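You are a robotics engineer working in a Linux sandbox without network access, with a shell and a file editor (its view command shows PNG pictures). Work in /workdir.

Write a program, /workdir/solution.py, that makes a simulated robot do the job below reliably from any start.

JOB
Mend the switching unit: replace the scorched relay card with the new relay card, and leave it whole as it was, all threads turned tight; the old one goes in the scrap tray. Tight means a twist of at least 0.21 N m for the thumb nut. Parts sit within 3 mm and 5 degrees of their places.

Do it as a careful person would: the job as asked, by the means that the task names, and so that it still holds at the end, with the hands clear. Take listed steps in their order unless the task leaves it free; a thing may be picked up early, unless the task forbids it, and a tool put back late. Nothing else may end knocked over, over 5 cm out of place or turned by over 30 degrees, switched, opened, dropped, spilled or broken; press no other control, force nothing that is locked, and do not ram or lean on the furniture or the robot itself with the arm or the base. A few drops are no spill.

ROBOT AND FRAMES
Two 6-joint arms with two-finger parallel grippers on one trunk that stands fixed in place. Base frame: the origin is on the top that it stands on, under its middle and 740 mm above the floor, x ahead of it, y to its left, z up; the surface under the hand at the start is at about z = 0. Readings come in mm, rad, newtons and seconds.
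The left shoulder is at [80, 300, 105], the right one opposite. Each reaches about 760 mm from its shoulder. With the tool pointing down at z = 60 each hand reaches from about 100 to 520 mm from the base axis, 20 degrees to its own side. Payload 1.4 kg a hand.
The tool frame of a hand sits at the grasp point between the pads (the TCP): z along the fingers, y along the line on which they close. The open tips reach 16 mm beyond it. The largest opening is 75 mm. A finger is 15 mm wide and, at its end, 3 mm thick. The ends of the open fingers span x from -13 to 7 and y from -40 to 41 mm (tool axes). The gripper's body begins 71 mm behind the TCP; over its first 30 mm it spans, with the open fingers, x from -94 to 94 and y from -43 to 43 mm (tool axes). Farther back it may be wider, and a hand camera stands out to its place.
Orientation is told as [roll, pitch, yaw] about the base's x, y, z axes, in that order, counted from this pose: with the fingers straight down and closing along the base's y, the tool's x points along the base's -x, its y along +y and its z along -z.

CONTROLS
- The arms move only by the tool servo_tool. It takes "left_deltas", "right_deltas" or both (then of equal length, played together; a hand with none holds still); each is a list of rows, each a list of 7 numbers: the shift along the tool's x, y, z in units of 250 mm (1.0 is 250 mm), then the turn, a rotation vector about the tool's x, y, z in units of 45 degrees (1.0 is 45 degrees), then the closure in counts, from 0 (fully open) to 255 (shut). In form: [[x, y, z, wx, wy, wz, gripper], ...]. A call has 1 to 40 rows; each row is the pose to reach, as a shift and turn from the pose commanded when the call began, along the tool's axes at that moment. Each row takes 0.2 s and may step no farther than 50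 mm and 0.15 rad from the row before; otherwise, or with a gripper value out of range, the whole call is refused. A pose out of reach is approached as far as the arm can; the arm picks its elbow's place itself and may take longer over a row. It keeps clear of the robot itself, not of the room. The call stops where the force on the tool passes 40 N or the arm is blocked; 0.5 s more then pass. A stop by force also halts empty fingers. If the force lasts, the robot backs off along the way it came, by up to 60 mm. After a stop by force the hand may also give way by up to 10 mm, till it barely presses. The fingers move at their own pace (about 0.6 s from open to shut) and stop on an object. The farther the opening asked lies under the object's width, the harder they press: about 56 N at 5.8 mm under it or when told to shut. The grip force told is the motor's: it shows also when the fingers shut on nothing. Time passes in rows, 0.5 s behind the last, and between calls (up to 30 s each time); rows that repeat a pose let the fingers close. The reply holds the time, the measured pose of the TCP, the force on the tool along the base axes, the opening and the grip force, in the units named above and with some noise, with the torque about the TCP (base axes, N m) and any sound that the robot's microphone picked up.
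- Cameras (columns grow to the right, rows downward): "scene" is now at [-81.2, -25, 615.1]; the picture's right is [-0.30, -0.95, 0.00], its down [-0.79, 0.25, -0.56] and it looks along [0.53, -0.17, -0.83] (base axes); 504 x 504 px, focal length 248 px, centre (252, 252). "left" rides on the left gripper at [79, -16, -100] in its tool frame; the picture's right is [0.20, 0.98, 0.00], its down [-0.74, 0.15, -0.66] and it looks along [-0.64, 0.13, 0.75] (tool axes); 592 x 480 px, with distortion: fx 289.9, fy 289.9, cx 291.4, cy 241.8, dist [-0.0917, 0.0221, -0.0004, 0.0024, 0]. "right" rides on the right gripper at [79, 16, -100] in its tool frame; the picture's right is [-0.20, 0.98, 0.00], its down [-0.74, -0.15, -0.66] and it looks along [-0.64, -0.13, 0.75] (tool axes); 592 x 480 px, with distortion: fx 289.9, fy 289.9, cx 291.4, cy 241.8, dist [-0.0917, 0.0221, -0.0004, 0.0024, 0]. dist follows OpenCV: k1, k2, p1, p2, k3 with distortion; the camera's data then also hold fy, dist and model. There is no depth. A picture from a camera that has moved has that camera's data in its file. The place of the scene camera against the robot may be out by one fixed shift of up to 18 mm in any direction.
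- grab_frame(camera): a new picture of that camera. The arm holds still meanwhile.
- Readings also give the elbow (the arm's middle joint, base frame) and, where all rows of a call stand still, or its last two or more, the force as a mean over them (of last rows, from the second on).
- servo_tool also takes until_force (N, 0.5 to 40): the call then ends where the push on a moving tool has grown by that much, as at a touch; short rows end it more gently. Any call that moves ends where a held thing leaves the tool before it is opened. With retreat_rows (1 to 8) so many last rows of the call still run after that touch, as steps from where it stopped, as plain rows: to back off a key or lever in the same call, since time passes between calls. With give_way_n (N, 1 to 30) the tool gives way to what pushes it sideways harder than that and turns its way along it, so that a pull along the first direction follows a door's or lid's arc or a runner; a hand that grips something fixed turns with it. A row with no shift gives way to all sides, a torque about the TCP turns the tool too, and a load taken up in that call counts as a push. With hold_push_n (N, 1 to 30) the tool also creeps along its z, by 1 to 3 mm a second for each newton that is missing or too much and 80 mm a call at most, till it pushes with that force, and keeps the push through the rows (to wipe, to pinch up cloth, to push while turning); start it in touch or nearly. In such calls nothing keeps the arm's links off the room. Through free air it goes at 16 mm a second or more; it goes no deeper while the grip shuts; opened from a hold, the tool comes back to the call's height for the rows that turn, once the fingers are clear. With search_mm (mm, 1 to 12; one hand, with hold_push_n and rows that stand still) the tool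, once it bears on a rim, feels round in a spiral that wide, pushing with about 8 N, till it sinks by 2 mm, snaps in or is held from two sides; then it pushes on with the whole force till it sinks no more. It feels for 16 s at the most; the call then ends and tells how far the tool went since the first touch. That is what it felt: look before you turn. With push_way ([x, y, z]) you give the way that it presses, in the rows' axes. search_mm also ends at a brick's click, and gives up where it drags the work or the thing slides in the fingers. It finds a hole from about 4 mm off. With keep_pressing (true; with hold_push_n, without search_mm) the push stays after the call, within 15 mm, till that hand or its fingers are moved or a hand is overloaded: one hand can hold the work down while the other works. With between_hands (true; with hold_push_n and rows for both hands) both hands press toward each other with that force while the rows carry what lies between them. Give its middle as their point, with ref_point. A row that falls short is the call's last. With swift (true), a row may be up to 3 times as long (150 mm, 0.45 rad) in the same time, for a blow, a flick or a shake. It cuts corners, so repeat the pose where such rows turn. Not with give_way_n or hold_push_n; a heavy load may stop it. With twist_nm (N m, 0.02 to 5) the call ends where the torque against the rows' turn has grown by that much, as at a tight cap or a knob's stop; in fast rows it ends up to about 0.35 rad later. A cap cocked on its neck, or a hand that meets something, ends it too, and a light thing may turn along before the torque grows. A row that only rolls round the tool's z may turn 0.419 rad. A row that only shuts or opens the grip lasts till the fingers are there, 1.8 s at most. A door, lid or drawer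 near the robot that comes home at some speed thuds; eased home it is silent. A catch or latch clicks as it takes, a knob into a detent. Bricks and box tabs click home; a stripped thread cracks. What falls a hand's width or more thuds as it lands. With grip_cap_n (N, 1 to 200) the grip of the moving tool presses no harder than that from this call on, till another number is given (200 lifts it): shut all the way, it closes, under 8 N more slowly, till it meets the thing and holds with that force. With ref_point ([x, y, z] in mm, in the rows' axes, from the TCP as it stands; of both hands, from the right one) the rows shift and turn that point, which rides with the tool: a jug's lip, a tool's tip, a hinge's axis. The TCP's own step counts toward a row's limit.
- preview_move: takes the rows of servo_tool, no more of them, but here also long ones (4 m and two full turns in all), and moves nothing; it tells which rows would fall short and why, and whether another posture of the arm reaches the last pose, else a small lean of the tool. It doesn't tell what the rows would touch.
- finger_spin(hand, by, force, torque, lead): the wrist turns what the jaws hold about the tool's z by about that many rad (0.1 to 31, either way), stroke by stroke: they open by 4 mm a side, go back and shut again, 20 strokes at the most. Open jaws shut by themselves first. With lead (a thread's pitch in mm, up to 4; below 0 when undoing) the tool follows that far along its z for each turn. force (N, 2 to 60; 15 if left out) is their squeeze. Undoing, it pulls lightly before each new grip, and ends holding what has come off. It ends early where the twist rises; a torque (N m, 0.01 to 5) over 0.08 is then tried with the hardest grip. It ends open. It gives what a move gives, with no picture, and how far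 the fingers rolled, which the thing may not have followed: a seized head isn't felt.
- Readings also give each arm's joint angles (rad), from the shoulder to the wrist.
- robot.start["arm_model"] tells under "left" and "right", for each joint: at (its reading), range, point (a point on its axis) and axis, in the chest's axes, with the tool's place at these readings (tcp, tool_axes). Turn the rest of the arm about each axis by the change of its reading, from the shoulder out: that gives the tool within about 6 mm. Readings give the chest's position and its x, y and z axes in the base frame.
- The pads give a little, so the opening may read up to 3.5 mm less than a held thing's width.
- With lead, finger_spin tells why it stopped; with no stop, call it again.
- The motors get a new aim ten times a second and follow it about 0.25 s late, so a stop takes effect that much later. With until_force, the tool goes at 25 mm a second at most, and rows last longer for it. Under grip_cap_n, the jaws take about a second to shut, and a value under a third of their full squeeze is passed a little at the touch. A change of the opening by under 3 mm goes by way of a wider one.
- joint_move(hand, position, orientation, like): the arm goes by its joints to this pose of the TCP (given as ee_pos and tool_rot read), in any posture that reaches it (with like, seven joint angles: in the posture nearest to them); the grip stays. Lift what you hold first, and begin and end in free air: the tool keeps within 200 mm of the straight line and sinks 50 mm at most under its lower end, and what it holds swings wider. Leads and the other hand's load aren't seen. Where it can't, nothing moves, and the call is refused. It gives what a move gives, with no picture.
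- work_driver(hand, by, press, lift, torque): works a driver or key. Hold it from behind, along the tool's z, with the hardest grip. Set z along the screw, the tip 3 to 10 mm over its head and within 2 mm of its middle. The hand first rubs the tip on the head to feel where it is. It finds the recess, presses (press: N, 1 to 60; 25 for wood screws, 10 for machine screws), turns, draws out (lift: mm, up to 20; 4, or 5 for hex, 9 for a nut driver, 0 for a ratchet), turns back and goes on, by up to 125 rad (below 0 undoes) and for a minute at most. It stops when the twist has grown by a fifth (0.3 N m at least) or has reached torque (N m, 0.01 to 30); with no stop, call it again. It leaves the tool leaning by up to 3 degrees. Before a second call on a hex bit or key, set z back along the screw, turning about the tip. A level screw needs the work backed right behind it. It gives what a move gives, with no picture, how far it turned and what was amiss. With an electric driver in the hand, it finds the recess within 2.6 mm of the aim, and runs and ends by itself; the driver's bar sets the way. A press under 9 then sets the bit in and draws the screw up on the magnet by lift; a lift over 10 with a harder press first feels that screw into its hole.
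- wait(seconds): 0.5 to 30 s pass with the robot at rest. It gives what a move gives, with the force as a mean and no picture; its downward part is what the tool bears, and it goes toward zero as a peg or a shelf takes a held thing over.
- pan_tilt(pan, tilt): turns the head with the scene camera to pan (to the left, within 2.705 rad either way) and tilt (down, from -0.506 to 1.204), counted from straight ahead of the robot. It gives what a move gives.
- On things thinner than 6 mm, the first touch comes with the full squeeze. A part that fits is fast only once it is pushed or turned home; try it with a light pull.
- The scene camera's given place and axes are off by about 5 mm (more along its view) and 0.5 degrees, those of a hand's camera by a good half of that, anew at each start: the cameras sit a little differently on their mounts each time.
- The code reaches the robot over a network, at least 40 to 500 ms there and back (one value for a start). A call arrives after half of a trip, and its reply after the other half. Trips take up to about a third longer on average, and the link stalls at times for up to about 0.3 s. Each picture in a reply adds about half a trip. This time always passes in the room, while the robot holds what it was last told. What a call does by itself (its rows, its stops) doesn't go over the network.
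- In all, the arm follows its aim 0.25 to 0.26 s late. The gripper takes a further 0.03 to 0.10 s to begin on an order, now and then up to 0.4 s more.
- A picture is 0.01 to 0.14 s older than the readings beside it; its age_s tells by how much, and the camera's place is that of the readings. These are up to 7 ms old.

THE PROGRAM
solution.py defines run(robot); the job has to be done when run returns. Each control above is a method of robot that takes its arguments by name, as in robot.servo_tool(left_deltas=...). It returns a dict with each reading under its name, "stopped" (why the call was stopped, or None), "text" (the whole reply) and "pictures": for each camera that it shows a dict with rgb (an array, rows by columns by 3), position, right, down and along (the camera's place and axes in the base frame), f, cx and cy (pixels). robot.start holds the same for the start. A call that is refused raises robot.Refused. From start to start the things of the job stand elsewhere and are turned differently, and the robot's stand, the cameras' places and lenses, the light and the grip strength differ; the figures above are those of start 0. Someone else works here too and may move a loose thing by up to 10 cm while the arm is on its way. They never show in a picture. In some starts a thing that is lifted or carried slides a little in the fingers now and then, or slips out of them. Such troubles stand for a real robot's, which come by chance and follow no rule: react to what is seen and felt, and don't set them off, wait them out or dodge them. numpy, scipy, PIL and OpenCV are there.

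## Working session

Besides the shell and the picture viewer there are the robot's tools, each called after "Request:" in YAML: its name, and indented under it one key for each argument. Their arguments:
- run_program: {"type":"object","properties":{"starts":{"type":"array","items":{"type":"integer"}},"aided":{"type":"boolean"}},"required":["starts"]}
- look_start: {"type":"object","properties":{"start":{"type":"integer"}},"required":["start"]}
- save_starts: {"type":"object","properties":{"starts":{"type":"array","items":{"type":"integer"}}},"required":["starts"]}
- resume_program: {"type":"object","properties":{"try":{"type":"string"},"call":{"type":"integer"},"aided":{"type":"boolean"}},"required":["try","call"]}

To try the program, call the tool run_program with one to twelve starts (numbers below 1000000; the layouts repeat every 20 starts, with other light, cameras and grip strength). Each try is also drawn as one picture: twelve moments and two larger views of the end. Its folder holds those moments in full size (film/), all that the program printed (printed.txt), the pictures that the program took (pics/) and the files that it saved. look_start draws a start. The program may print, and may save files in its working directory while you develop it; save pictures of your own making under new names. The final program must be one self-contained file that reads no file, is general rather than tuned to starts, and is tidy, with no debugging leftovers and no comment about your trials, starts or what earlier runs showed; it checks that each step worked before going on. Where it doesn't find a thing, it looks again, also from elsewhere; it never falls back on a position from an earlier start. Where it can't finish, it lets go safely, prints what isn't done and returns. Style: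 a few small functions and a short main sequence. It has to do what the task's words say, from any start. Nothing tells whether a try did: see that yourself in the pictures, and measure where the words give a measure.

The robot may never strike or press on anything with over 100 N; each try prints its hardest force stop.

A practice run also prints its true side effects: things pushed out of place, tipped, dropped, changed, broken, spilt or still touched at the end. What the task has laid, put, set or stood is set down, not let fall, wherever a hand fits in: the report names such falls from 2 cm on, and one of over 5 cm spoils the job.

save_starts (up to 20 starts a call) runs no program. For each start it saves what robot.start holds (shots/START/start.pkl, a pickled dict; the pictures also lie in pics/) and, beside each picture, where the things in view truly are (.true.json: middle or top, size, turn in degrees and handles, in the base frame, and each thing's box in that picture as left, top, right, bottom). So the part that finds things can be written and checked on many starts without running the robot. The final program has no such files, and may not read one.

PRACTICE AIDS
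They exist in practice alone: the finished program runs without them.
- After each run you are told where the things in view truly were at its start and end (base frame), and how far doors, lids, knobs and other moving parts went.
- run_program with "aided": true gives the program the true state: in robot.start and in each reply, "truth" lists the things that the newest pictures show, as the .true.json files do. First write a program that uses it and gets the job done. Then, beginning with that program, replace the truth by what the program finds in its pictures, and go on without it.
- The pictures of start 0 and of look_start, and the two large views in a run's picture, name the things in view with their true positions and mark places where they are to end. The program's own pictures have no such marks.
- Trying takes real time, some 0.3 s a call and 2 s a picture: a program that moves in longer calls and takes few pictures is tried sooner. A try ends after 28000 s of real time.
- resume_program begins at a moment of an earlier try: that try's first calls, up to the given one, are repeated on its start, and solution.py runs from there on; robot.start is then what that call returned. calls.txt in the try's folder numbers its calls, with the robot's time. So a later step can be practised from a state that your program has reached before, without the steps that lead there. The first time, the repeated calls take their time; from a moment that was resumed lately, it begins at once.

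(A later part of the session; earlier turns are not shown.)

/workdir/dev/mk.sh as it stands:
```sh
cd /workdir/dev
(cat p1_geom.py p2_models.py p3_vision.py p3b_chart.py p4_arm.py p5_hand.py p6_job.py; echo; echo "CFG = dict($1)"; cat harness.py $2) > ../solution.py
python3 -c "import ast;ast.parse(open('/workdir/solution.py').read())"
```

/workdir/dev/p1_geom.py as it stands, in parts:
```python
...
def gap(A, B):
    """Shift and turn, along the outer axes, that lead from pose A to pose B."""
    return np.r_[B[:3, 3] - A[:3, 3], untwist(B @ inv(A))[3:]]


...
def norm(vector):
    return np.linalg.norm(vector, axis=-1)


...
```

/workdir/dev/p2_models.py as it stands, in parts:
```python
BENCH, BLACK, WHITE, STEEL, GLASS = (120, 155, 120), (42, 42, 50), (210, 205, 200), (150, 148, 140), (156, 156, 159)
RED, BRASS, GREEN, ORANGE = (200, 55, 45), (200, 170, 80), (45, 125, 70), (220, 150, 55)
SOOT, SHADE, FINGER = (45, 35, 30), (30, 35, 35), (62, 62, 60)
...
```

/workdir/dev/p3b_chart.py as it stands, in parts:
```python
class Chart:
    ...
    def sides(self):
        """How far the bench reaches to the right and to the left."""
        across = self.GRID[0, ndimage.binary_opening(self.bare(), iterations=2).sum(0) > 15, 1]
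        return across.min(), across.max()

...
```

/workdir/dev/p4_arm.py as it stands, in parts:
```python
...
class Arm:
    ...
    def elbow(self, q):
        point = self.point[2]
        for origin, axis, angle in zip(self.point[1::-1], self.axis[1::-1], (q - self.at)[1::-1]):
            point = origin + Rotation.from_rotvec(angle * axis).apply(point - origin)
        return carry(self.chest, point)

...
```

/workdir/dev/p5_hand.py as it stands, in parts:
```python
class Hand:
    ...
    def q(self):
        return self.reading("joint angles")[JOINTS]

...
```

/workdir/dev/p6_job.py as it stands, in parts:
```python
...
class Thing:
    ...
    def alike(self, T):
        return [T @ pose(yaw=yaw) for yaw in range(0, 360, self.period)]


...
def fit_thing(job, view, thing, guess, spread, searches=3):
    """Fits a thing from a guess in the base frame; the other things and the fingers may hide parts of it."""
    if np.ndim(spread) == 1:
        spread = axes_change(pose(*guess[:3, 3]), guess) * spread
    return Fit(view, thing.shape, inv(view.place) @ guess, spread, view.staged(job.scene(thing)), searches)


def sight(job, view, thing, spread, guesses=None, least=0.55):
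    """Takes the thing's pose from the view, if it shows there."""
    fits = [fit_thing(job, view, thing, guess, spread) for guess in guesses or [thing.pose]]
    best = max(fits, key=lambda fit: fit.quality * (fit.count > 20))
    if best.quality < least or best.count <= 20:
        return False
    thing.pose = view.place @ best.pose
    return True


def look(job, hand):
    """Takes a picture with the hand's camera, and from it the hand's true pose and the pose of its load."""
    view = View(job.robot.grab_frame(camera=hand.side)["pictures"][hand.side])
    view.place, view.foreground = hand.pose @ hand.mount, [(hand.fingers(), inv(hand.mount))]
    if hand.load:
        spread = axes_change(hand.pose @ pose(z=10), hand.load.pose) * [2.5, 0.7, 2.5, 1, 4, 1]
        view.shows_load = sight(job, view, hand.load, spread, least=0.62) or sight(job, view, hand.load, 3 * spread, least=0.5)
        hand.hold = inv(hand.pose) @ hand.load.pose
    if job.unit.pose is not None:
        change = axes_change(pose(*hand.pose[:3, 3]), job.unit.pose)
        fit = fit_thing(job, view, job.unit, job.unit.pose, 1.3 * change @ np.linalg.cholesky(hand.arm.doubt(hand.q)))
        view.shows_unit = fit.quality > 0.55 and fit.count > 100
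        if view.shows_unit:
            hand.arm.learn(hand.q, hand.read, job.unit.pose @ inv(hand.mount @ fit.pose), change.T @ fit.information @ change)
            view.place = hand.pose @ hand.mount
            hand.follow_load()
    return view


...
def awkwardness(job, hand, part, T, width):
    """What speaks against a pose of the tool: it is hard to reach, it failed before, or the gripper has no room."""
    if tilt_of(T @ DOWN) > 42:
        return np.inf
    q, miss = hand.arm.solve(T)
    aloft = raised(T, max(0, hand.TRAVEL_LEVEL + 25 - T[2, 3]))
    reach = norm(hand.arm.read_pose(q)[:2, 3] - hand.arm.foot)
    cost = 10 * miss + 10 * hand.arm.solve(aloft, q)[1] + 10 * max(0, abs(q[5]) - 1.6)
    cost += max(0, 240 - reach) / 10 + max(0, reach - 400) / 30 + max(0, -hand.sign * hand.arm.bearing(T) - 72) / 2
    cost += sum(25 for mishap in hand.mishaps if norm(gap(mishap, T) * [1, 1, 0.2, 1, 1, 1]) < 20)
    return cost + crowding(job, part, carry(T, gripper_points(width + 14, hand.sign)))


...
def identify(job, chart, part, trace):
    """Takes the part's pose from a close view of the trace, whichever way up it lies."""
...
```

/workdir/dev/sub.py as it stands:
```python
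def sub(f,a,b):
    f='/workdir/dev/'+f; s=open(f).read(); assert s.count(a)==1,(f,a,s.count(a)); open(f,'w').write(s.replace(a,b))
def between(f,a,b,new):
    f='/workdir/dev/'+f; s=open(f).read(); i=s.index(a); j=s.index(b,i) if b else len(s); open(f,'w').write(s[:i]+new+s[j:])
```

```bash
cd /workdir/dev && sed -n 361,700p p6_job.py; cat harness.py; cat sub.py ev.sh tr.sh
```

```text
    hand.go(part.pose @ grip, within=1, pace=8)


def take_hold(job, hand, part, width):
    """Shuts the fingers on the part and lifts it slowly till it is free."""
    hand.jaws(0)
    try:
        if abs(hand.reading("opening") - width) > 4:
            hand.fail(f"did not get hold of the {part.name}")
        hand.load, hand.hold = part, inv(hand.pose) @ part.pose
        if not look(job, hand).shows_load:
            part.lose("does not lie right between the fingers")
        hand.go(raised(hand.pose, part.entry + 10), within=5, pace=5)
    except Trouble:
        let_go(hand)
        raise


def let_go(hand):
    hand.load = None
    hand.jaws(hand.reading("opening") + 16)
    hand.pass_through(raised(hand.pose, 30), pace=15)


def hover(job, hand, goal):
    """Holds the load over the goal, and looks how it lies in the fingers now."""
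    if norm(hand.load.offset(goal) * [1, 1, 0, 1, 1, 1]) > 20:
        hand.travel(goal @ inv(hand.hold))
    hand.go(raised(goal, 38) @ inv(hand.hold), within=5)
    look(job, hand)


def lower(hand, goal):
    """Lowers the load till it rests on what is under it, and lets go."""
    part = hand.load
    hand.go(raised(goal, 7) @ inv(hand.hold), within=2, pace=10)
    for _ in range(3):
        before = part.pose[2, 3]
        hand.move(raised(goal, -10) @ inv(hand.hold), pace=2.5, until_force=6)
        if part.pose[2, 3] < goal[2, 3] + 1.5 or part.pose[2, 3] > before - 1:
            break
    let_go(hand)


def set_down(job, hand, goal):
    """Stands the load at the goal, and sees that it stays there."""
    part = hand.load
    hover(job, hand, goal)
    lower(hand, goal)
    if not sight(job, look(job, hand), part, [3, 3, 2, 2, 2, 3], [pose(*part.pose[:2, 3], goal[2, 3], yaw_of(part.pose))]):
        part.lose("did not stay where it was put")


def lay_aside(job, part, goals=None):
    if not job.holder(part):
        if part.lost:
            recover(job, part)
        survey(job)
    choose_spot(job, part, goals)
    if part.round and job.seated(part):
        unscrew(job, part)
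    plan = pick(job, part, part.alike(part.spot))
    set_down(job, plan.hand, plan.goal)


def check_tray(job, hand, over):
    hand.travel(over)
    tray, view = job.tray, look(job, hand)
    sight(job, view, tray, [6, 6, 1, 0.01, 0.01, 3], [tray.pose @ pose(y=y) for y in (0, -10, 10)])
    if Chart(view).overlap(tray.tint, [(tray.shape, tray.pose)] + job.scene(tray)) < 0.7:
        raise Trouble("the scrap tray is no longer where it was")


def scrap(job, card):
    find(job, job.tray)
    beds = job.tray.alike(raised(job.tray.pose, TRAY_FLOOR))
    if job.seated(card) and close_look(job, card, beds) and abs(card.offset(job.home(card))[5]) > 90:
        job.new_card.seat = card.seat = card.seat @ pose(yaw=180)
    _, hand, _, _, goal = pick(job, card, beds)
    bed = inv(job.tray.pose) @ goal
    check_tray(job, hand, goal @ inv(hand.hold))
    set_down(job, hand, job.tray.pose @ bed)
    check_tray(job, hand, hand.pose)


def line_up(job, hand, goal):
    """Brings the load to just over its seat, by what the camera shows of both."""
    part = hand.load
    if norm(part.offset(goal)[:2]) > 10:
        hand.travel(goal @ inv(hand.hold))
    for height in (12, 0, 0, 0):
        hand.go(raised(goal, part.entry + height) @ inv(hand.hold), within=3 if height else 0.7)
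        view = look(job, hand)
        if not (view.shows_unit and view.shows_load):
            hand.fail(f"does not see both the {part.name} and its seat")
        if not height and norm(part.offset(goal) * [1, 1, 0, 0.3, 0.3, 1]) < 0.8:
            break


def press_home(job, hand, goal):
    """Lowers the load into its seat; where it catches on a rim, it is eased round till it sinks. Tells whether it is in."""
    part, hand.heard = hand.load, ""
    depth = 13 if part in job.plugs else 5
    hand.move(raised(goal, -depth) @ inv(hand.hold), pace=3)
    look(job, hand)
    if part.proud(goal) > 1.5 and "snap" not in hand.heard:
        middle = moved(hand.read, -part.offset(goal)[:2])
        hand.play([moved(middle, (2 + k / 5) * np.array([np.cos(k), np.sin(k)])) for k in range(14)] + [middle])
    hand.play([raised(hand.read, depth + part.offset(goal)[2] - 1)])
    look(job, hand)
    return "snap" in hand.heard if part in job.plugs else part.proud(goal) < 2.6


def put_in(job, part, short=0):
    """Brings the part into its seat, or to so far short of it."""
    home = job.home(part)
    _, hand, _, _, goal = pick(job, part, part.alike(home) if part.round else [home])
    for _ in range(4):
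        line_up(job, hand, goal)
        if press_home(job, hand, raised(goal, short)):
            break
    else:
        hand.fail(f"cannot get the {part.name} into its seat")
    let_go(hand)
    if not sight(job, look(job, hand), part, [0.7, 0.7, 1.5, 2, 2, 2], [raised(goal, short), part.pose]):
        part.lose("did not stay in its seat")
    if part.proud(goal) > short + 2.8 or norm(part.offset(goal) * [1, 1, 0, 0, 0, 0.6]) > 2.8:
        raise Trouble(f"the {part.name} does not sit right")


# ---------------------------------------------------------------- parts that were moved or have fallen

def landing(job, part, source, point):
    """Where a small thing rests that lies on the line from the source to a point of the bench."""
    ray = (point - source) / source[2]
    fall = min(source[2], *[shape.cast(carry(inv(T), source), ray[None] @ T[:3, :3])[0][0] for shape, T in job.scene(part)])
    return pose(*(source + (fall - 10) * ray)[:2], source[2] - fall, yaw_of(part.pose))


def traces(job, chart, part, near):
    """Where the chart hints at the part, nearest first."""
    if not part.tint:
        return likely_poses(job, chart, part, part.shape, range(0, 180, 10))
    patches = chart.patches(part.tint, job.scene(part, job.unit, job.guard, job.old_card, job.new_card))
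    found = [landing(job, part, chart.view.place[:3, 3], patch) for patch in patches]
    return sorted(found, key=lambda T: norm(T[:2, 3] - near[:2, 3]))[:4]


def identify(job, chart, part, trace):
    """Takes the part's pose from a close view of the trace, whichever way up it lies."""
    if not part.tint:
        guesses = [trace @ pose(x, y, 0, yaw) for x in (0, -20, 20) for y in (0, -25, 25) for yaw in (0, 180)]
        return sight(job, chart.view, part, [10, 10, 6, 7, 7, 9], guesses, 0.6)
    found = []
    for spot in traces(job, chart, part, trace)[:1]:
        for attitude in (pose(), pose(pitch=90), pose(pitch=180), pose(roll=90)):
            for guess in part.stood(spot, attitude, 30):
                fit = fit_thing(job, chart.view, part, guess, [5, 5, 2.5, 3, 3, 10])
                overlap = chart.overlap(part.tint, [(part.shape, chart.view.place @ fit.pose)] + job.scene(part))
                found += [(fit.quality + overlap, chart.view.place @ fit.pose)] * bool(min(fit.quality, overlap) > 0.5)
    if found:
        part.pose = max(found, key=first)[1]
    return bool(found)


def search(job, part):
    """Looks closely wherever a picture hints at the part, and where it would be had it fallen straight down."""
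    last = part.pose
    below = [landing(job, part, raised(last, 10)[:3, 3], last[:3, 3] * (1, 1, 0)), job.home(part)] * (not part.tint)
    for chart in charts(job, part):
        for trace in traces(job, chart, part, last) + below:
            if (close := look_at(job, part, trace, 80)) and identify(job, close, part, trace):
                return
        below = []
    part.lose("is nowhere to be seen")


def turn_over(job, part):
    """Turns a tipped part most of a quarter turn toward upright, or else takes it to where there is room for that."""
    def turned(T, spots):
        turns = [T @ twist([0, 0, 0, x, y, 0]) for x, y in ((72, 0), (-72, 0), (0, 72), (0, -72))]
        return [goal for R in turns if tilt_of(R) < tilt_of(T) - 50 for spot in spots for goal in part.stood(spot, R, 45)]

    survey(job)
    spots = list(free_spots(job, part))[:30:3]
    plan = best_plan(job, part, part.pose, turned(part.pose, spots))
    if plan.cost > HARD:
        roomy = [T for spot in spots for T in part.stood(spot, part.pose, 45) if best_plan(job, part, T, turned(T, [spot])).cost < HARD]
        plan = min(plan, best_plan(job, part, part.pose, roomy), key=first)
    reach_round(job, part, feasible(part, plan))
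    take_hold(job, plan.hand, part, plan.width)
    hover(job, plan.hand, plan.goal)
    lower(plan.hand, plan.goal)


def recover(job, part):
    """Finds the part again, and stands it upright if it has tipped over."""
    part.lost = True
    for _ in range(5):
        search(job, part)
        if not part.tipped:
            part.lost = False
            return
        turn_over(job, part)
    part.lose("will not stand upright")


# ---------------------------------------------------------------- thumb nuts

THREAD, END, LEAD = 7.3, 105, 1.25 * 210 / 360  # a nut's travel, half a stroke in degrees and its travel in a stroke
TIGHT, WRIST_FRICTION = 0.21, 0.14  # N m


def on_nut(job, hand, nut, rise, turn):
    """The tool's pose on a nut that stands so far over its seat, turned so far from the middle of the wrist's range."""
    home = job.home(nut)
    return pose(*home[:2, 3], home[2, 3] + rise + NUT_GRIP + TIP, hand.arm.bearing(home) + turn) @ DOWN


def swing(job, hand, nut, rises, turns, step=21):
    """Read poses for a turn about the nut's axis."""
    count = int(np.ceil(abs(turns[1] - turns[0]) / step)) + 1
    return [hand.arm.read_pose(hand.arm.solve(on_nut(job, hand, nut, rise, turn))[0])
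            for rise, turn in zip(np.linspace(*rises, count), np.linspace(*turns, count))][1:]


def swing_back(job, hand, nut, rise, pull, turn):
    """Eases off the pull along the stud, opens the fingers and turns back for the next stroke."""
    back = swing(job, hand, nut, (rise - pull,) * 2, (wrapped(yaw_of(hand.pose) - hand.arm.bearing(nut.pose)), turn))
    hand.play([raised(hand.read, -pull)] * 2 + back, [0, 48] + [48] * len(back), swift=True)


def rise_of(job, hand, nut, turns):
    """How far the nut stands over its seat, as seen from the sides given."""
    job.rest(but=hand)
    hand.width = 48
    hand.travel(on_nut(job, hand, nut, 0, turns[0]))
    for turn in turns:
        hand.go(on_nut(job, hand, nut, 25, turn), within=4)
        if not sight(job, look(job, hand), nut, [0.7, 0.7, 4, 2, 2, 0.01], [raised(job.home(nut), THREAD / 2)]):
            nut.lose("is not on its stud")
    return max(0, nut.offset(job.home(nut))[2])


def grip_nut(job, hand, nut, rise, turn):
    hand.go(on_nut(job, hand, nut, rise, turn), within=1.5)
    hand.jaws(0)
    if abs(hand.reading("opening") - 28.5) > 4:
        let_go(hand)
        raise Trouble(f"the fingers did not get hold of the {nut.name}")


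def unscrew(job, nut):
    """Turns the nut, stroke by stroke, till a light pull lifts it off its stud."""
    hand = job.nearest_hand(nut.pose)
    rise = rise_of(job, hand, nut, (END, -END))
    for _ in range(16):
        grip_nut(job, hand, nut, rise, -END)
        hand.play(swing(job, hand, nut, (rise, rise + LEAD), (-END, END)), swift=True)
        rise, pull, before = min(rise + LEAD, THREAD + 0.5), 0, hand.pose[2, 3]
        if rise > THREAD:
            hand.play([raised(hand.read, height) for height in (5, 10, 15)])
            pull = 15 - (hand.pose[2, 3] - before)
            if pull < 7:
                hand.load, hand.hold = nut, inv(pose(z=NUT_GRIP + TIP) @ DOWN)
                return hand.go(on_nut(job, hand, nut, 28, END), within=4, pace=5)
        swing_back(job, hand, nut, rise, pull, -END)
    raise Trouble(f"the {nut.name} does not come off")


def bears_twist(hand):
    """Whether the gripped nut stands up to more than the twist that counts as tight."""
    hand.play([moved(hand.read, [0, 0, 0, 0, 0, -turn]) for turn in (4, 8, 8, 8)])
    return hand.reading("moment")[2] > TIGHT + WRIST_FRICTION


def screw_on(job, nut):
    """Sets the nut on its stud and turns it down, pressing lightly at first and slowly at the end, till it is tight."""
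    if not job.seated(nut):
        put_in(job, nut, short=THREAD)
    hand, tight = job.nearest_hand(nut.pose), False
    rise = rise_of(job, hand, nut, (-END, END))
    for _ in range(15):
        grip_nut(job, hand, nut, rise, END)
        press, swift = 3 * (rise > THREAD - 1.5), rise > 1.8
        stroke = swing(job, hand, nut, (rise - press, rise - press - LEAD), (END, -END), 21 if swift else 7)
        if hand.play(stroke, swift=swift, twist_nm=2 * TIGHT) and (tight := bears_twist(hand)):
            break
        rise = max(rise - LEAD, 0)
        swing_back(job, hand, nut, rise, -press, END)
    let_go(hand)
    if rise_of(job, hand, nut, (-60, 60)) > 1.5 or not tight:
        if tight:
            unscrew(job, nut)
        raise Trouble(f"the {nut.name} is not down tight")


# ---------------------------------------------------------------- the job

def steps_of(job):
    return [("finding the unit, the tray and the new card", find_things),
            *[(f"finding the {hand.side} hand's bearings", get_bearings, hand) for hand in job.hands],
            ("finding room for the guard", choose_spot, job.guard),
            *[(f"taking off the {part.name}", lay_aside, part) for part in (*job.nuts, job.guard, *job.plugs)],
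            ("scrapping the scorched relay card", scrap, job.old_card),
            *[(f"putting in the {part.name}", put_in, part) for part in (job.new_card, *job.plugs, job.guard)],
            *[(f"screwing on the {nut.name}", screw_on, nut) for nut in job.nuts]]


def clear_hands(job):
    for hand in job.hands:
        if part := hand.load:
            choose_spot(job, part)
            goals = part.stood(part.spot, part.pose, 45) if part.tipped else part.alike(part.spot)
            set_down(job, hand, pick(job, part, goals).goal)
    job.rest()


def persist(job, step, *what):
    """Does a step, starting it anew after a mishap, every other time with empty hands. Tells whether it is done."""
    for failures in range(6):
        try:
            if failures in (2, 4):
                clear_hands(job)
            step(job, *what)
            return True
        except (Trouble, job.robot.Refused) as trouble:
            print(f"Mishap: {trouble}.")
    return False


def run(robot):
    job = Job(robot)
    steps = steps_of(job)
    while steps and persist(job, *steps[0][1:]):
        steps.pop(0)
    persist(job, clear_hands)
    print("Not done: " + "; ".join(step[0] for step in steps) if steps else "The switching unit is mended.")




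# ======== development harness
import pickle, time, glob, traceback, sys
np.set_printoptions(precision=1, suppress=True, linewidth=220, legacy='1.25')
class Dev: log = []; calls = 0; job = None; out = None; truth = []; states = {}; t0 = time.time(); fits = []; step = None; drops = []; rng = np.random.default_rng()
def note(*a): print(*a, file=Dev.out, flush=True)
def short(T): return np.r_[T[:3, 3], Rotation.from_matrix(T[:3, :3]).as_euler('xyz', degrees=True)]
class Spy:
    def __init__(s, robot): s.robot, s.start, s.Refused = robot, robot.start, robot.Refused
    def __getattr__(s, name):
        def call(**kw):
            key = next((k for k in kw if k.endswith('_deltas')), None); load = key and Dev.job.hands[key[0] == 'r'].load
            if load and Dev.step in Dev.drops and 'travel' in [f.name for f in traceback.extract_stack()] and len(kw[key]) > 3:
                Dev.drops.remove(Dev.step); rows = kw[key]; k = Dev.rng.integers(0, len(rows) - 2); rows = rows[:k + 4]
                for row in rows[k:]: row[6] = 0
                s.robot.servo_tool(**{key: rows}); s.robot.wait(seconds=1); Dev.calls += 2
                kw = {key: [[0] * 6 + [255]]}; note('!!!! DROP', load.name, k)
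            r = getattr(s.robot, name)(**kw); Dev.calls += 1
            if r.get('truth'): Dev.truth = r['truth']
            stack = '<'.join(f.name for f in traceback.extract_stack()[-2:-6:-1] if f.name not in ('play', 'run', 'step', 'wrapped_step'))
            if name == 'grab_frame':
                pic = r['pictures'][kw['camera']]; Dev.fits = []
                Dev.log.append(dict(tag=stack, side=kw['camera'], pic={**pic, 'rgb': cv2.imencode('.png', np.asarray(pic['rgb']))[1]}, state=state(Dev.job), truth=r.get('truth'), fits=Dev.fits))
                note(f'{Dev.calls} PIC {len(Dev.log) - 1} {kw["camera"]} {stack}')
            elif name == 'servo_tool':
                k = 'left' if 'left_deltas' in kw else 'right'; h = Dev.job.hands[k == 'right']; old = h.reply; h.reply = r
                note(Dev.calls, 't%.0f' % r['time'], k[0].upper(), stack, len(kw[k + '_deltas']), short(h.pose @ inv(DOWN)), 'F', r[k + '_wrist_force'], 'Mz', r[k + '_moment'][2], 'op', r[k + '_opening'], r.get('heard') or '', (r['stopped'] or '')[:150], *[l[:200] for l in r['text'].splitlines() if 'short' in l or 'reach' in l]); h.reply = old
            else: note(Dev.calls, name, r.get('heard') or '')
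            return r
        return call
def state(job):
    import copy
    return copy.deepcopy(dict(calls=Dev.calls, things={t.name: {k: v for k, v in vars(t).items() if k in ('pose', 'spot', 'lost', 'seat')} for t in job.things},
        hands=[{**{k: v for k, v in vars(h).items() if k in ('mount', 'width', 'resting', 'hold', 'mishaps')}, 'reply': {k: v for k, v in h.reply.items() if k not in ('pictures', 'truth')}} for h in job.hands],
        loads=[h.load and h.load.name for h in job.hands], arms=[vars(h.arm) for h in job.hands]))
def restore(job, st):
    for t in job.things: vars(t).update(st['things'].get(t.name, {}))
    for h, a, b, l in zip(job.hands, st['hands'], st['arms'], st['loads']):
        vars(h).update(a); vars(h.arm).update(b); h.load = next((t for t in job.things if t.name == l), None)
_fit_thing = fit_thing
def fit_thing(job, view, thing, guess, spread, *a, **k):
    f = _fit_thing(job, view, thing, guess, spread, *a, **k); P = view.place @ f.pose
    if 'identify' in [x.name for x in traceback.extract_stack()]: return f
    if hasattr(f, 'debug'): Dev.fits.append(f.debug)
    if thing is job.unit:
        m = view.foreground[0][1] if view.foreground else np.eye(4)
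        note('     unit q%.2f n%d' % (f.quality, f.count), 'innov', gap(view.place @ m, guess @ inv(f.pose) @ m))
    else:
        rel = short(inv(job.unit.pose) @ P); tr = ''
        if Dev.centre is not None:
            c = carry(inv(job.unit.pose) @ P, [0, 0, thing.shape.corners[:, 2].max() / 2])
            ts = [(np.array(t['centre']) - Dev.centre, t['yaw'] + 90, t['tilt']) for t in Dev.truth if 'centre' in t and t['name'].split()[-1] == thing.name.split()[-1]]
            if ts: t = min(ts, key=lambda t: norm(t[0] - c)); tr = f'err {c - t[0]} true yaw {t[1]} tilt {t[2]}'
        note('     %s q%.2f n%d' % (thing.name, f.quality, f.count), rel, 'd', gap(guess, P), tr)
    return f
_best_plan, _search = best_plan, search
def best_plan(job, part, start, goals):
    p = _best_plan(job, part, start, goals)
    if traceback.extract_stack()[-2].name in ('pick', 'turn_over') and p.hand and start is part.pose: note('     plan', part.name, round(p.cost, 1), p.hand.side, short(p.grip @ inv(DOWN)), short(p.goal))
    return p
def search(job, part, *a):
    note('!!!! SEARCH', part.name); return _search(job, part, *a)
_identify, _overlap = identify, Chart.overlap
def identify(job, chart, part, trace):
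    ok = _identify(job, chart, part, trace); note('     identify', ok, 'trace', short(inv(job.unit.pose) @ trace)[:3], [(np.array(t['centre']) - Dev.centre, t['yaw'], t['tilt']) for t in Dev.truth if 'centre' in t and t['name'].split()[-1] == part.name.split()[-1]])
    if ok: _note_fit(job, chart.view, part)
    return ok
identify.__code__ = identify.__code__.replace(co_name='ident')
def _note_fit(job, view, part): fit_thing(job, view, part, part.pose, [.3] * 6)
def overlap(self, *a):
    o = _overlap(self, *a)
    if traceback.extract_stack()[-2].name == 'check_tray': note('     overlap %.2f' % o)
    return o
Chart.overlap = overlap
_steps_of, _run = steps_of, run
def steps_of(job):
    Dev.job = job; steps = _steps_of(job); first = 0
    if CFG.get('resume'):
        d = '/workdir/runs/%03d_start%d' % CFG['resume'][:2]; first = CFG['resume'][2]
        st = pickle.load(open(d + '/states.pkl', 'rb'))[first] if 'pic' not in CFG else pickle.load(open(d + '/log.pkl', 'rb'))[CFG['pic']]['state']; restore(job, st); Dev.calls = st['calls']
    def wrap(i, f):
        def wrapped_step(job, *a):
            Dev.step = i
            if i not in Dev.states:
                Dev.states[i] = state(job); pickle.dump(Dev.states, open('states.pkl', 'wb'))
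            note(f'==== step {i} {f.__name__} {getattr(a[0], "name", "") if a else ""} call {Dev.calls} real {time.time() - Dev.t0:.0f} cpu {time.process_time():.0f}')
            try: return f(job, *a)
            except (Trouble, job.robot.Refused) as t: note('!!!! TROUBLE', t); raise
        wrapped_step.__name__ = f.__name__
        return wrapped_step
    if 'extra' in globals(): steps = extra(job, steps)
    return [tuple(wrap(i, x) if callable(x) else x for x in s) for i, s in enumerate(steps)][first:CFG.get('stop')] + [tuple(wrap(CFG.get('stop') or len(steps), lambda job, *a: None) if callable(x) else x for x in steps[0])]
def run(robot):
    Dev.out = open('dev.txt', 'w'); spy = Spy(robot)
    if 'any' in CFG: CFG.update(min(CFG['any'], key=lambda c: abs(c['t'] - robot.start['time'])))
    Dev.drops = list(CFG.get('drops', [])) + [Dev.rng.choice(c) for c in CFG.get('anydrop', [])]
    if CFG.get('resume'): spy.start = pickle.load(open('/workdir/runs/%03d_start%d/start.pkl' % CFG['resume'][:2], 'rb'))
    pickle.dump(dict(spy.start), open('start.pkl', 'wb'))
    Dev.centre = next((np.r_[t['centre'][:2], 0] for t in spy.start.get('truth', []) if t['name'] == 'clear guard'), None)
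    try: _run(spy)
    except Exception:
        note(traceback.format_exc()); print(traceback.format_exc()[-120:])
        for c in ('left', 'right', 'scene'): spy.grab_frame(camera=c)
    finally:
        pickle.dump(Dev.log, open('log.pkl', 'wb')); print('calls', Dev.calls, 'pics', len(Dev.log), 'real %.0f cpu %.0f' % (time.time() - Dev.t0, time.process_time()), 'last step', max(Dev.states, default=None))
def sub(f,a,b):
    f='/workdir/dev/'+f; s=open(f).read(); assert s.count(a)==1,(f,a,s.count(a)); open(f,'w').write(s.replace(a,b))
def between(f,a,b,new):
    f='/workdir/dev/'+f; s=open(f).read(); i=s.index(a); j=s.index(b,i) if b else len(s); open(f,'w').write(s[:i]+new+s[j:])
# ev.sh run start from-pattern lines : events only
echo "#### $1 $2"; awk "/$3/{p=1} p" /workdir/runs/$1_start$2/dev.txt | grep -v "unit q\| rest \| go [0-9]* \[.*op [0-9.]* *$\|<go [0-9]* \[.*op [0-9.]* *$\|travel [0-9]* \[.*op [0-9.]* *$\|let_go\|==== " | sed 's/  */ /g; s/move<pass_through<//; s/\[ /[/g; s/array(//g; s/ F \[[^]]*\] Mz [-0-9.]*//; s/<search<.*//; s/<pick<.*//; s/-0\. /0 /g; s/\. / /g; s/\.,/,/g' | cut -c1-170 | head -$4
# tr.sh run start lines
echo "#### $1 $2"; grep -m${4:-1} -B$3 TROUBLE /workdir/runs/$1_start$2/dev.txt | sed 's/  */ /g; s/move<pass_through<//; s/\[ /[/g' | cut -c1-180
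```

```bash
cd /workdir/dev && cat > e1.py <<'EOF'
from sub import *
between('p6_job.py','def sight(','def look(','''def sight(job, view, thing, spread, guesses=None, least=0.5):
    """Takes the thing's pose from the view, if it shows there. Where it fits badly, it is sought farther afield too."""
    found = []
    for widening, handicap in ((1, 0), (2.5, 0.08)):
        fits = [fit_thing(job, view, thing, guess, widening * np.array(spread)) for guess in guesses or [thing.pose]]
        found += [(fit.quality * (fit.count > 20) - handicap, view.place @ fit.pose) for fit in fits]
        quality, seen = max(found, key=first)
        if quality > 0.7:
            break
    if quality > least:
        thing.pose = seen
    return quality > least


''')
sub('p6_job.py','view.shows_load = sight(job, view, hand.load, spread, least=0.62) or sight(job, view, hand.load, 3 * spread, least=0.5)','view.shows_load = sight(job, view, hand.load, spread, least=0.45)')
sub('p6_job.py','''    cost += sum(25 for mishap''','''    cost += 2 * max(0, job.sides[0] + 75 - hand.arm.elbow(q)[1], hand.arm.elbow(q)[1] + 75 - job.sides[1])
    cost += sum(25 for mishap''')
sub('p6_job.py','''and identify(job, close, part, trace):
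                return''','''and identify(job, close, part, trace):
                part.pose = min(part.alike(part.pose), key=lambda T: norm(gap(T, last)[3:]))
                return''')
sub('p2_models.py','(45, 125, 70)','(49, 132, 73)')
EOF
python3 e1.py && cat t26.py && python3 t26.py 019 020 | head -60
```

```text
import re,glob,sys,collections,numpy as np
Q=collections.defaultdict(list)
for f in [f for r in sys.argv[1:] for f in glob.glob('/workdir/runs/%s_*/dev.txt'%r)]:
    tag=''
    for l in open(f):
        if 'PIC' in l: tag=l.split()[4].replace('look<','',1).split('<')[0]
        m=re.match(r'\s+(.*) q([\d.]+) n(\d+).* err \[(.*?)\]',l)
        if m: Q[m.group(1).replace('left ','').replace('right ',''),tag,np.abs(np.array(m.group(4).split(),float)).max()<7].append(float(m.group(2)))
for k in sorted(Q): print(*k,len(Q[k]),np.sort(Q[k])[:5] if k[2] else np.sort(Q[k])[-5:],np.median(Q[k]).round(2))
guard close_look False 1 [0.] 0.0
guard close_look True 51 [0.59 0.66 0.66 0.69 0.71] 0.93
guard hover False 2 [0.   0.63] 0.32
guard hover True 29 [0.69 0.74 0.76 0.77 0.77] 0.85
guard line_up True 47 [0.81 0.81 0.85 0.87 0.87] 0.95
guard look_at True 5 [0.9  0.99 0.99 1.   1.  ] 0.99
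guard press_home True 36 [0.71 0.72 0.78 0.82 0.86] 0.94
guard put_in True 36 [0.86 0.87 0.88 0.88 0.88] 0.94
guard reach_round True 50 [0.62 0.65 0.66 0.7  0.77] 0.94
guard set_down True 29 [0.58 0.63 0.68 0.69 0.7 ] 0.87
guard take_hold False 2 [0.29 0.41] 0.35
guard take_hold True 50 [0.6  0.61 0.67 0.7  0.71] 0.92
leaflet survey False 17 [0.79 0.79 0.8  0.84 0.87] 0.71
link plug close_look False 5 [0.   0.   0.   0.01 0.18] 0.0
link plug close_look True 92 [0.72 0.73 0.75 0.78 0.78] 0.91
link plug hover True 52 [0.78 0.86 0.86 0.86 0.87] 0.93
link plug line_up True 101 [0.74 0.75 0.76 0.77 0.77] 0.86
link plug look_at False 3 [0.51 0.56 0.61] 0.56
link plug look_at True 16 [0.52 0.61 0.64 0.64 0.66] 0.72
link plug press_home True 76 [0.75 0.79 0.82 0.83 0.83] 0.89
link plug put_in True 76 [0.79 0.81 0.81 0.82 0.84] 0.92
link plug reach_round False 5 [0.   0.   0.09 0.09 0.12] 0.09
link plug reach_round True 101 [0.28 0.62 0.65 0.69 0.74] 0.91
link plug set_down True 49 [0.75 0.75 0.76 0.77 0.78] 0.87
link plug take_hold False 4 [0.01 0.44 0.44 0.48] 0.44
link plug take_hold True 100 [0.32 0.38 0.39 0.42 0.46] 0.88
new relay card close_look True 52 [0.33 0.34 0.44 0.44 0.46] 0.7
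new relay card hover True 5 [0.57 0.57 0.89 0.9  0.9 ] 0.89
new relay card line_up True 67 [0.63 0.65 0.66 0.7  0.72] 0.84
new relay card press_home True 46 [0.64 0.65 0.66 0.67 0.69] 0.82
new relay card put_in True 44 [0.67 0.67 0.67 0.68 0.7 ] 0.86
new relay card reach_round True 26 [0.65 0.74 0.78 0.78 0.78] 0.83
new relay card set_down True 4 [0.67 0.87 0.88 0.88] 0.88
new relay card survey False 5 [0.47 0.57 0.6  0.62 0.72] 0.6
new relay card survey True 19 [0.54 0.59 0.61 0.64 0.65] 0.69
new relay card take_hold True 26 [0.65 0.71 0.72 0.73 0.73] 0.78
scorched relay card check_tray True 11 [0.7  0.76 0.78 0.79 0.87] 0.87
scorched relay card close_look True 92 [0.51 0.51 0.55 0.59 0.59] 0.72
scorched relay card hover True 36 [0.71 0.71 0.75 0.81 0.82] 0.91
scorched relay card reach_round True 23 [0.66 0.78 0.78 0.84 0.85] 0.91
scorched relay card set_down True 23 [0.82 0.89 0.9  0.9  0.94] 0.96
scorched relay card take_hold True 24 [0.54 0.55 0.81 0.82 0.82] 0.88
scrap tray check_tray False 5 [0.   0.   0.02 0.02 0.02] 0.02
scrap tray check_tray True 61 [0.   0.09 0.13 0.46 0.65] 0.96
scrap tray hover True 25 [0.04 0.62 0.64 0.69 0.88] 0.96
scrap tray set_down True 12 [0.07 0.91 0.93 0.95 0.96] 0.96
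scrap tray survey False 3 [0.26 0.42 0.83] 0.42
scrap tray survey True 45 [0.49 0.5  0.5  0.5  0.79] 0.85
thumb nut close_look True 37 [0.95 0.96 0.96 0.97 0.97] 1.0
thumb nut hover True 51 [0.24 0.45 0.73 0.74 0.76] 0.86
thumb nut line_up True 107 [0.63 0.67 0.67 0.73 0.74] 0.86
thumb nut look_at True 10 [0.51 0.52 0.65 0.65 0.65] 0.66
thumb nut press_home True 76 [0.69 0.73 0.73 0.76 0.78] 0.88
thumb nut put_in True 68 [0.93 0.93 0.93 0.94 0.95] 0.98
thumb nut reach_round True 45 [0.53 0.55 0.62 0.65 0.69] 0.98
thumb nut rise_of True 232 [0.84 0.85 0.88 0.89 0.9 ] 0.99
thumb nut set_down True 48 [0.84 0.93 0.94 0.95 0.95] 0.99
thumb nut take_hold True 47 [0.4  0.44 0.5  0.55 0.59] 0.86
```

```bash
cd /workdir/dev && cat > t27.py <<'EOF'
import re,glob,sys,collections,numpy as np
for name in ('new relay card','scorched relay card'):
  out=[]
  for f in [f for r in sys.argv[1:] for f in sorted(glob.glob('/workdir/runs/%s_*/dev.txt'%r))]:
    tag='';cur=[]
    for l in open(f):
        if 'PIC' in l:
            if cur: out.append(tuple(sorted(cur)[::-1]))
            tag=l.split()[4].replace('look<','',1).split('<')[0]; cur=[]
        m=re.match(r'\s+(.*) q([\d.]+) n(\d+)',l)
        if m and m.group(1)==name and tag=='close_look': cur.append(float(m.group(2)))
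  print(name,sorted(out,key=lambda p:p[0]-p[1])[:14])
EOF
python3 t27.py 017 019 020
```

```text
new relay card [(0.72, 0.54), (0.87, 0.69), (0.86, 0.67), (0.85, 0.65), (0.84, 0.64), (0.86, 0.66), (0.64, 0.44), (0.92, 0.72), (0.86, 0.65), (0.91, 0.68), (0.72, 0.49), (0.71, 0.48), (0.95, 0.71), (0.87, 0.62)]
scorched relay card [(0.85, 0.71), (0.84, 0.69), (0.83, 0.67), (0.83, 0.67), (0.87, 0.71), (0.86, 0.7), (0.82, 0.65), (0.85, 0.68), (0.88, 0.71), (0.87, 0.7), (0.89, 0.72), (0.84, 0.66), (0.86, 0.68), (0.84, 0.66)]
```

```bash
cd /workdir/dev && sh mk.sh "" && tail -n +1 ../solution.py | grep -n "^CFG"
```

```text
1390:CFG = dict()
```

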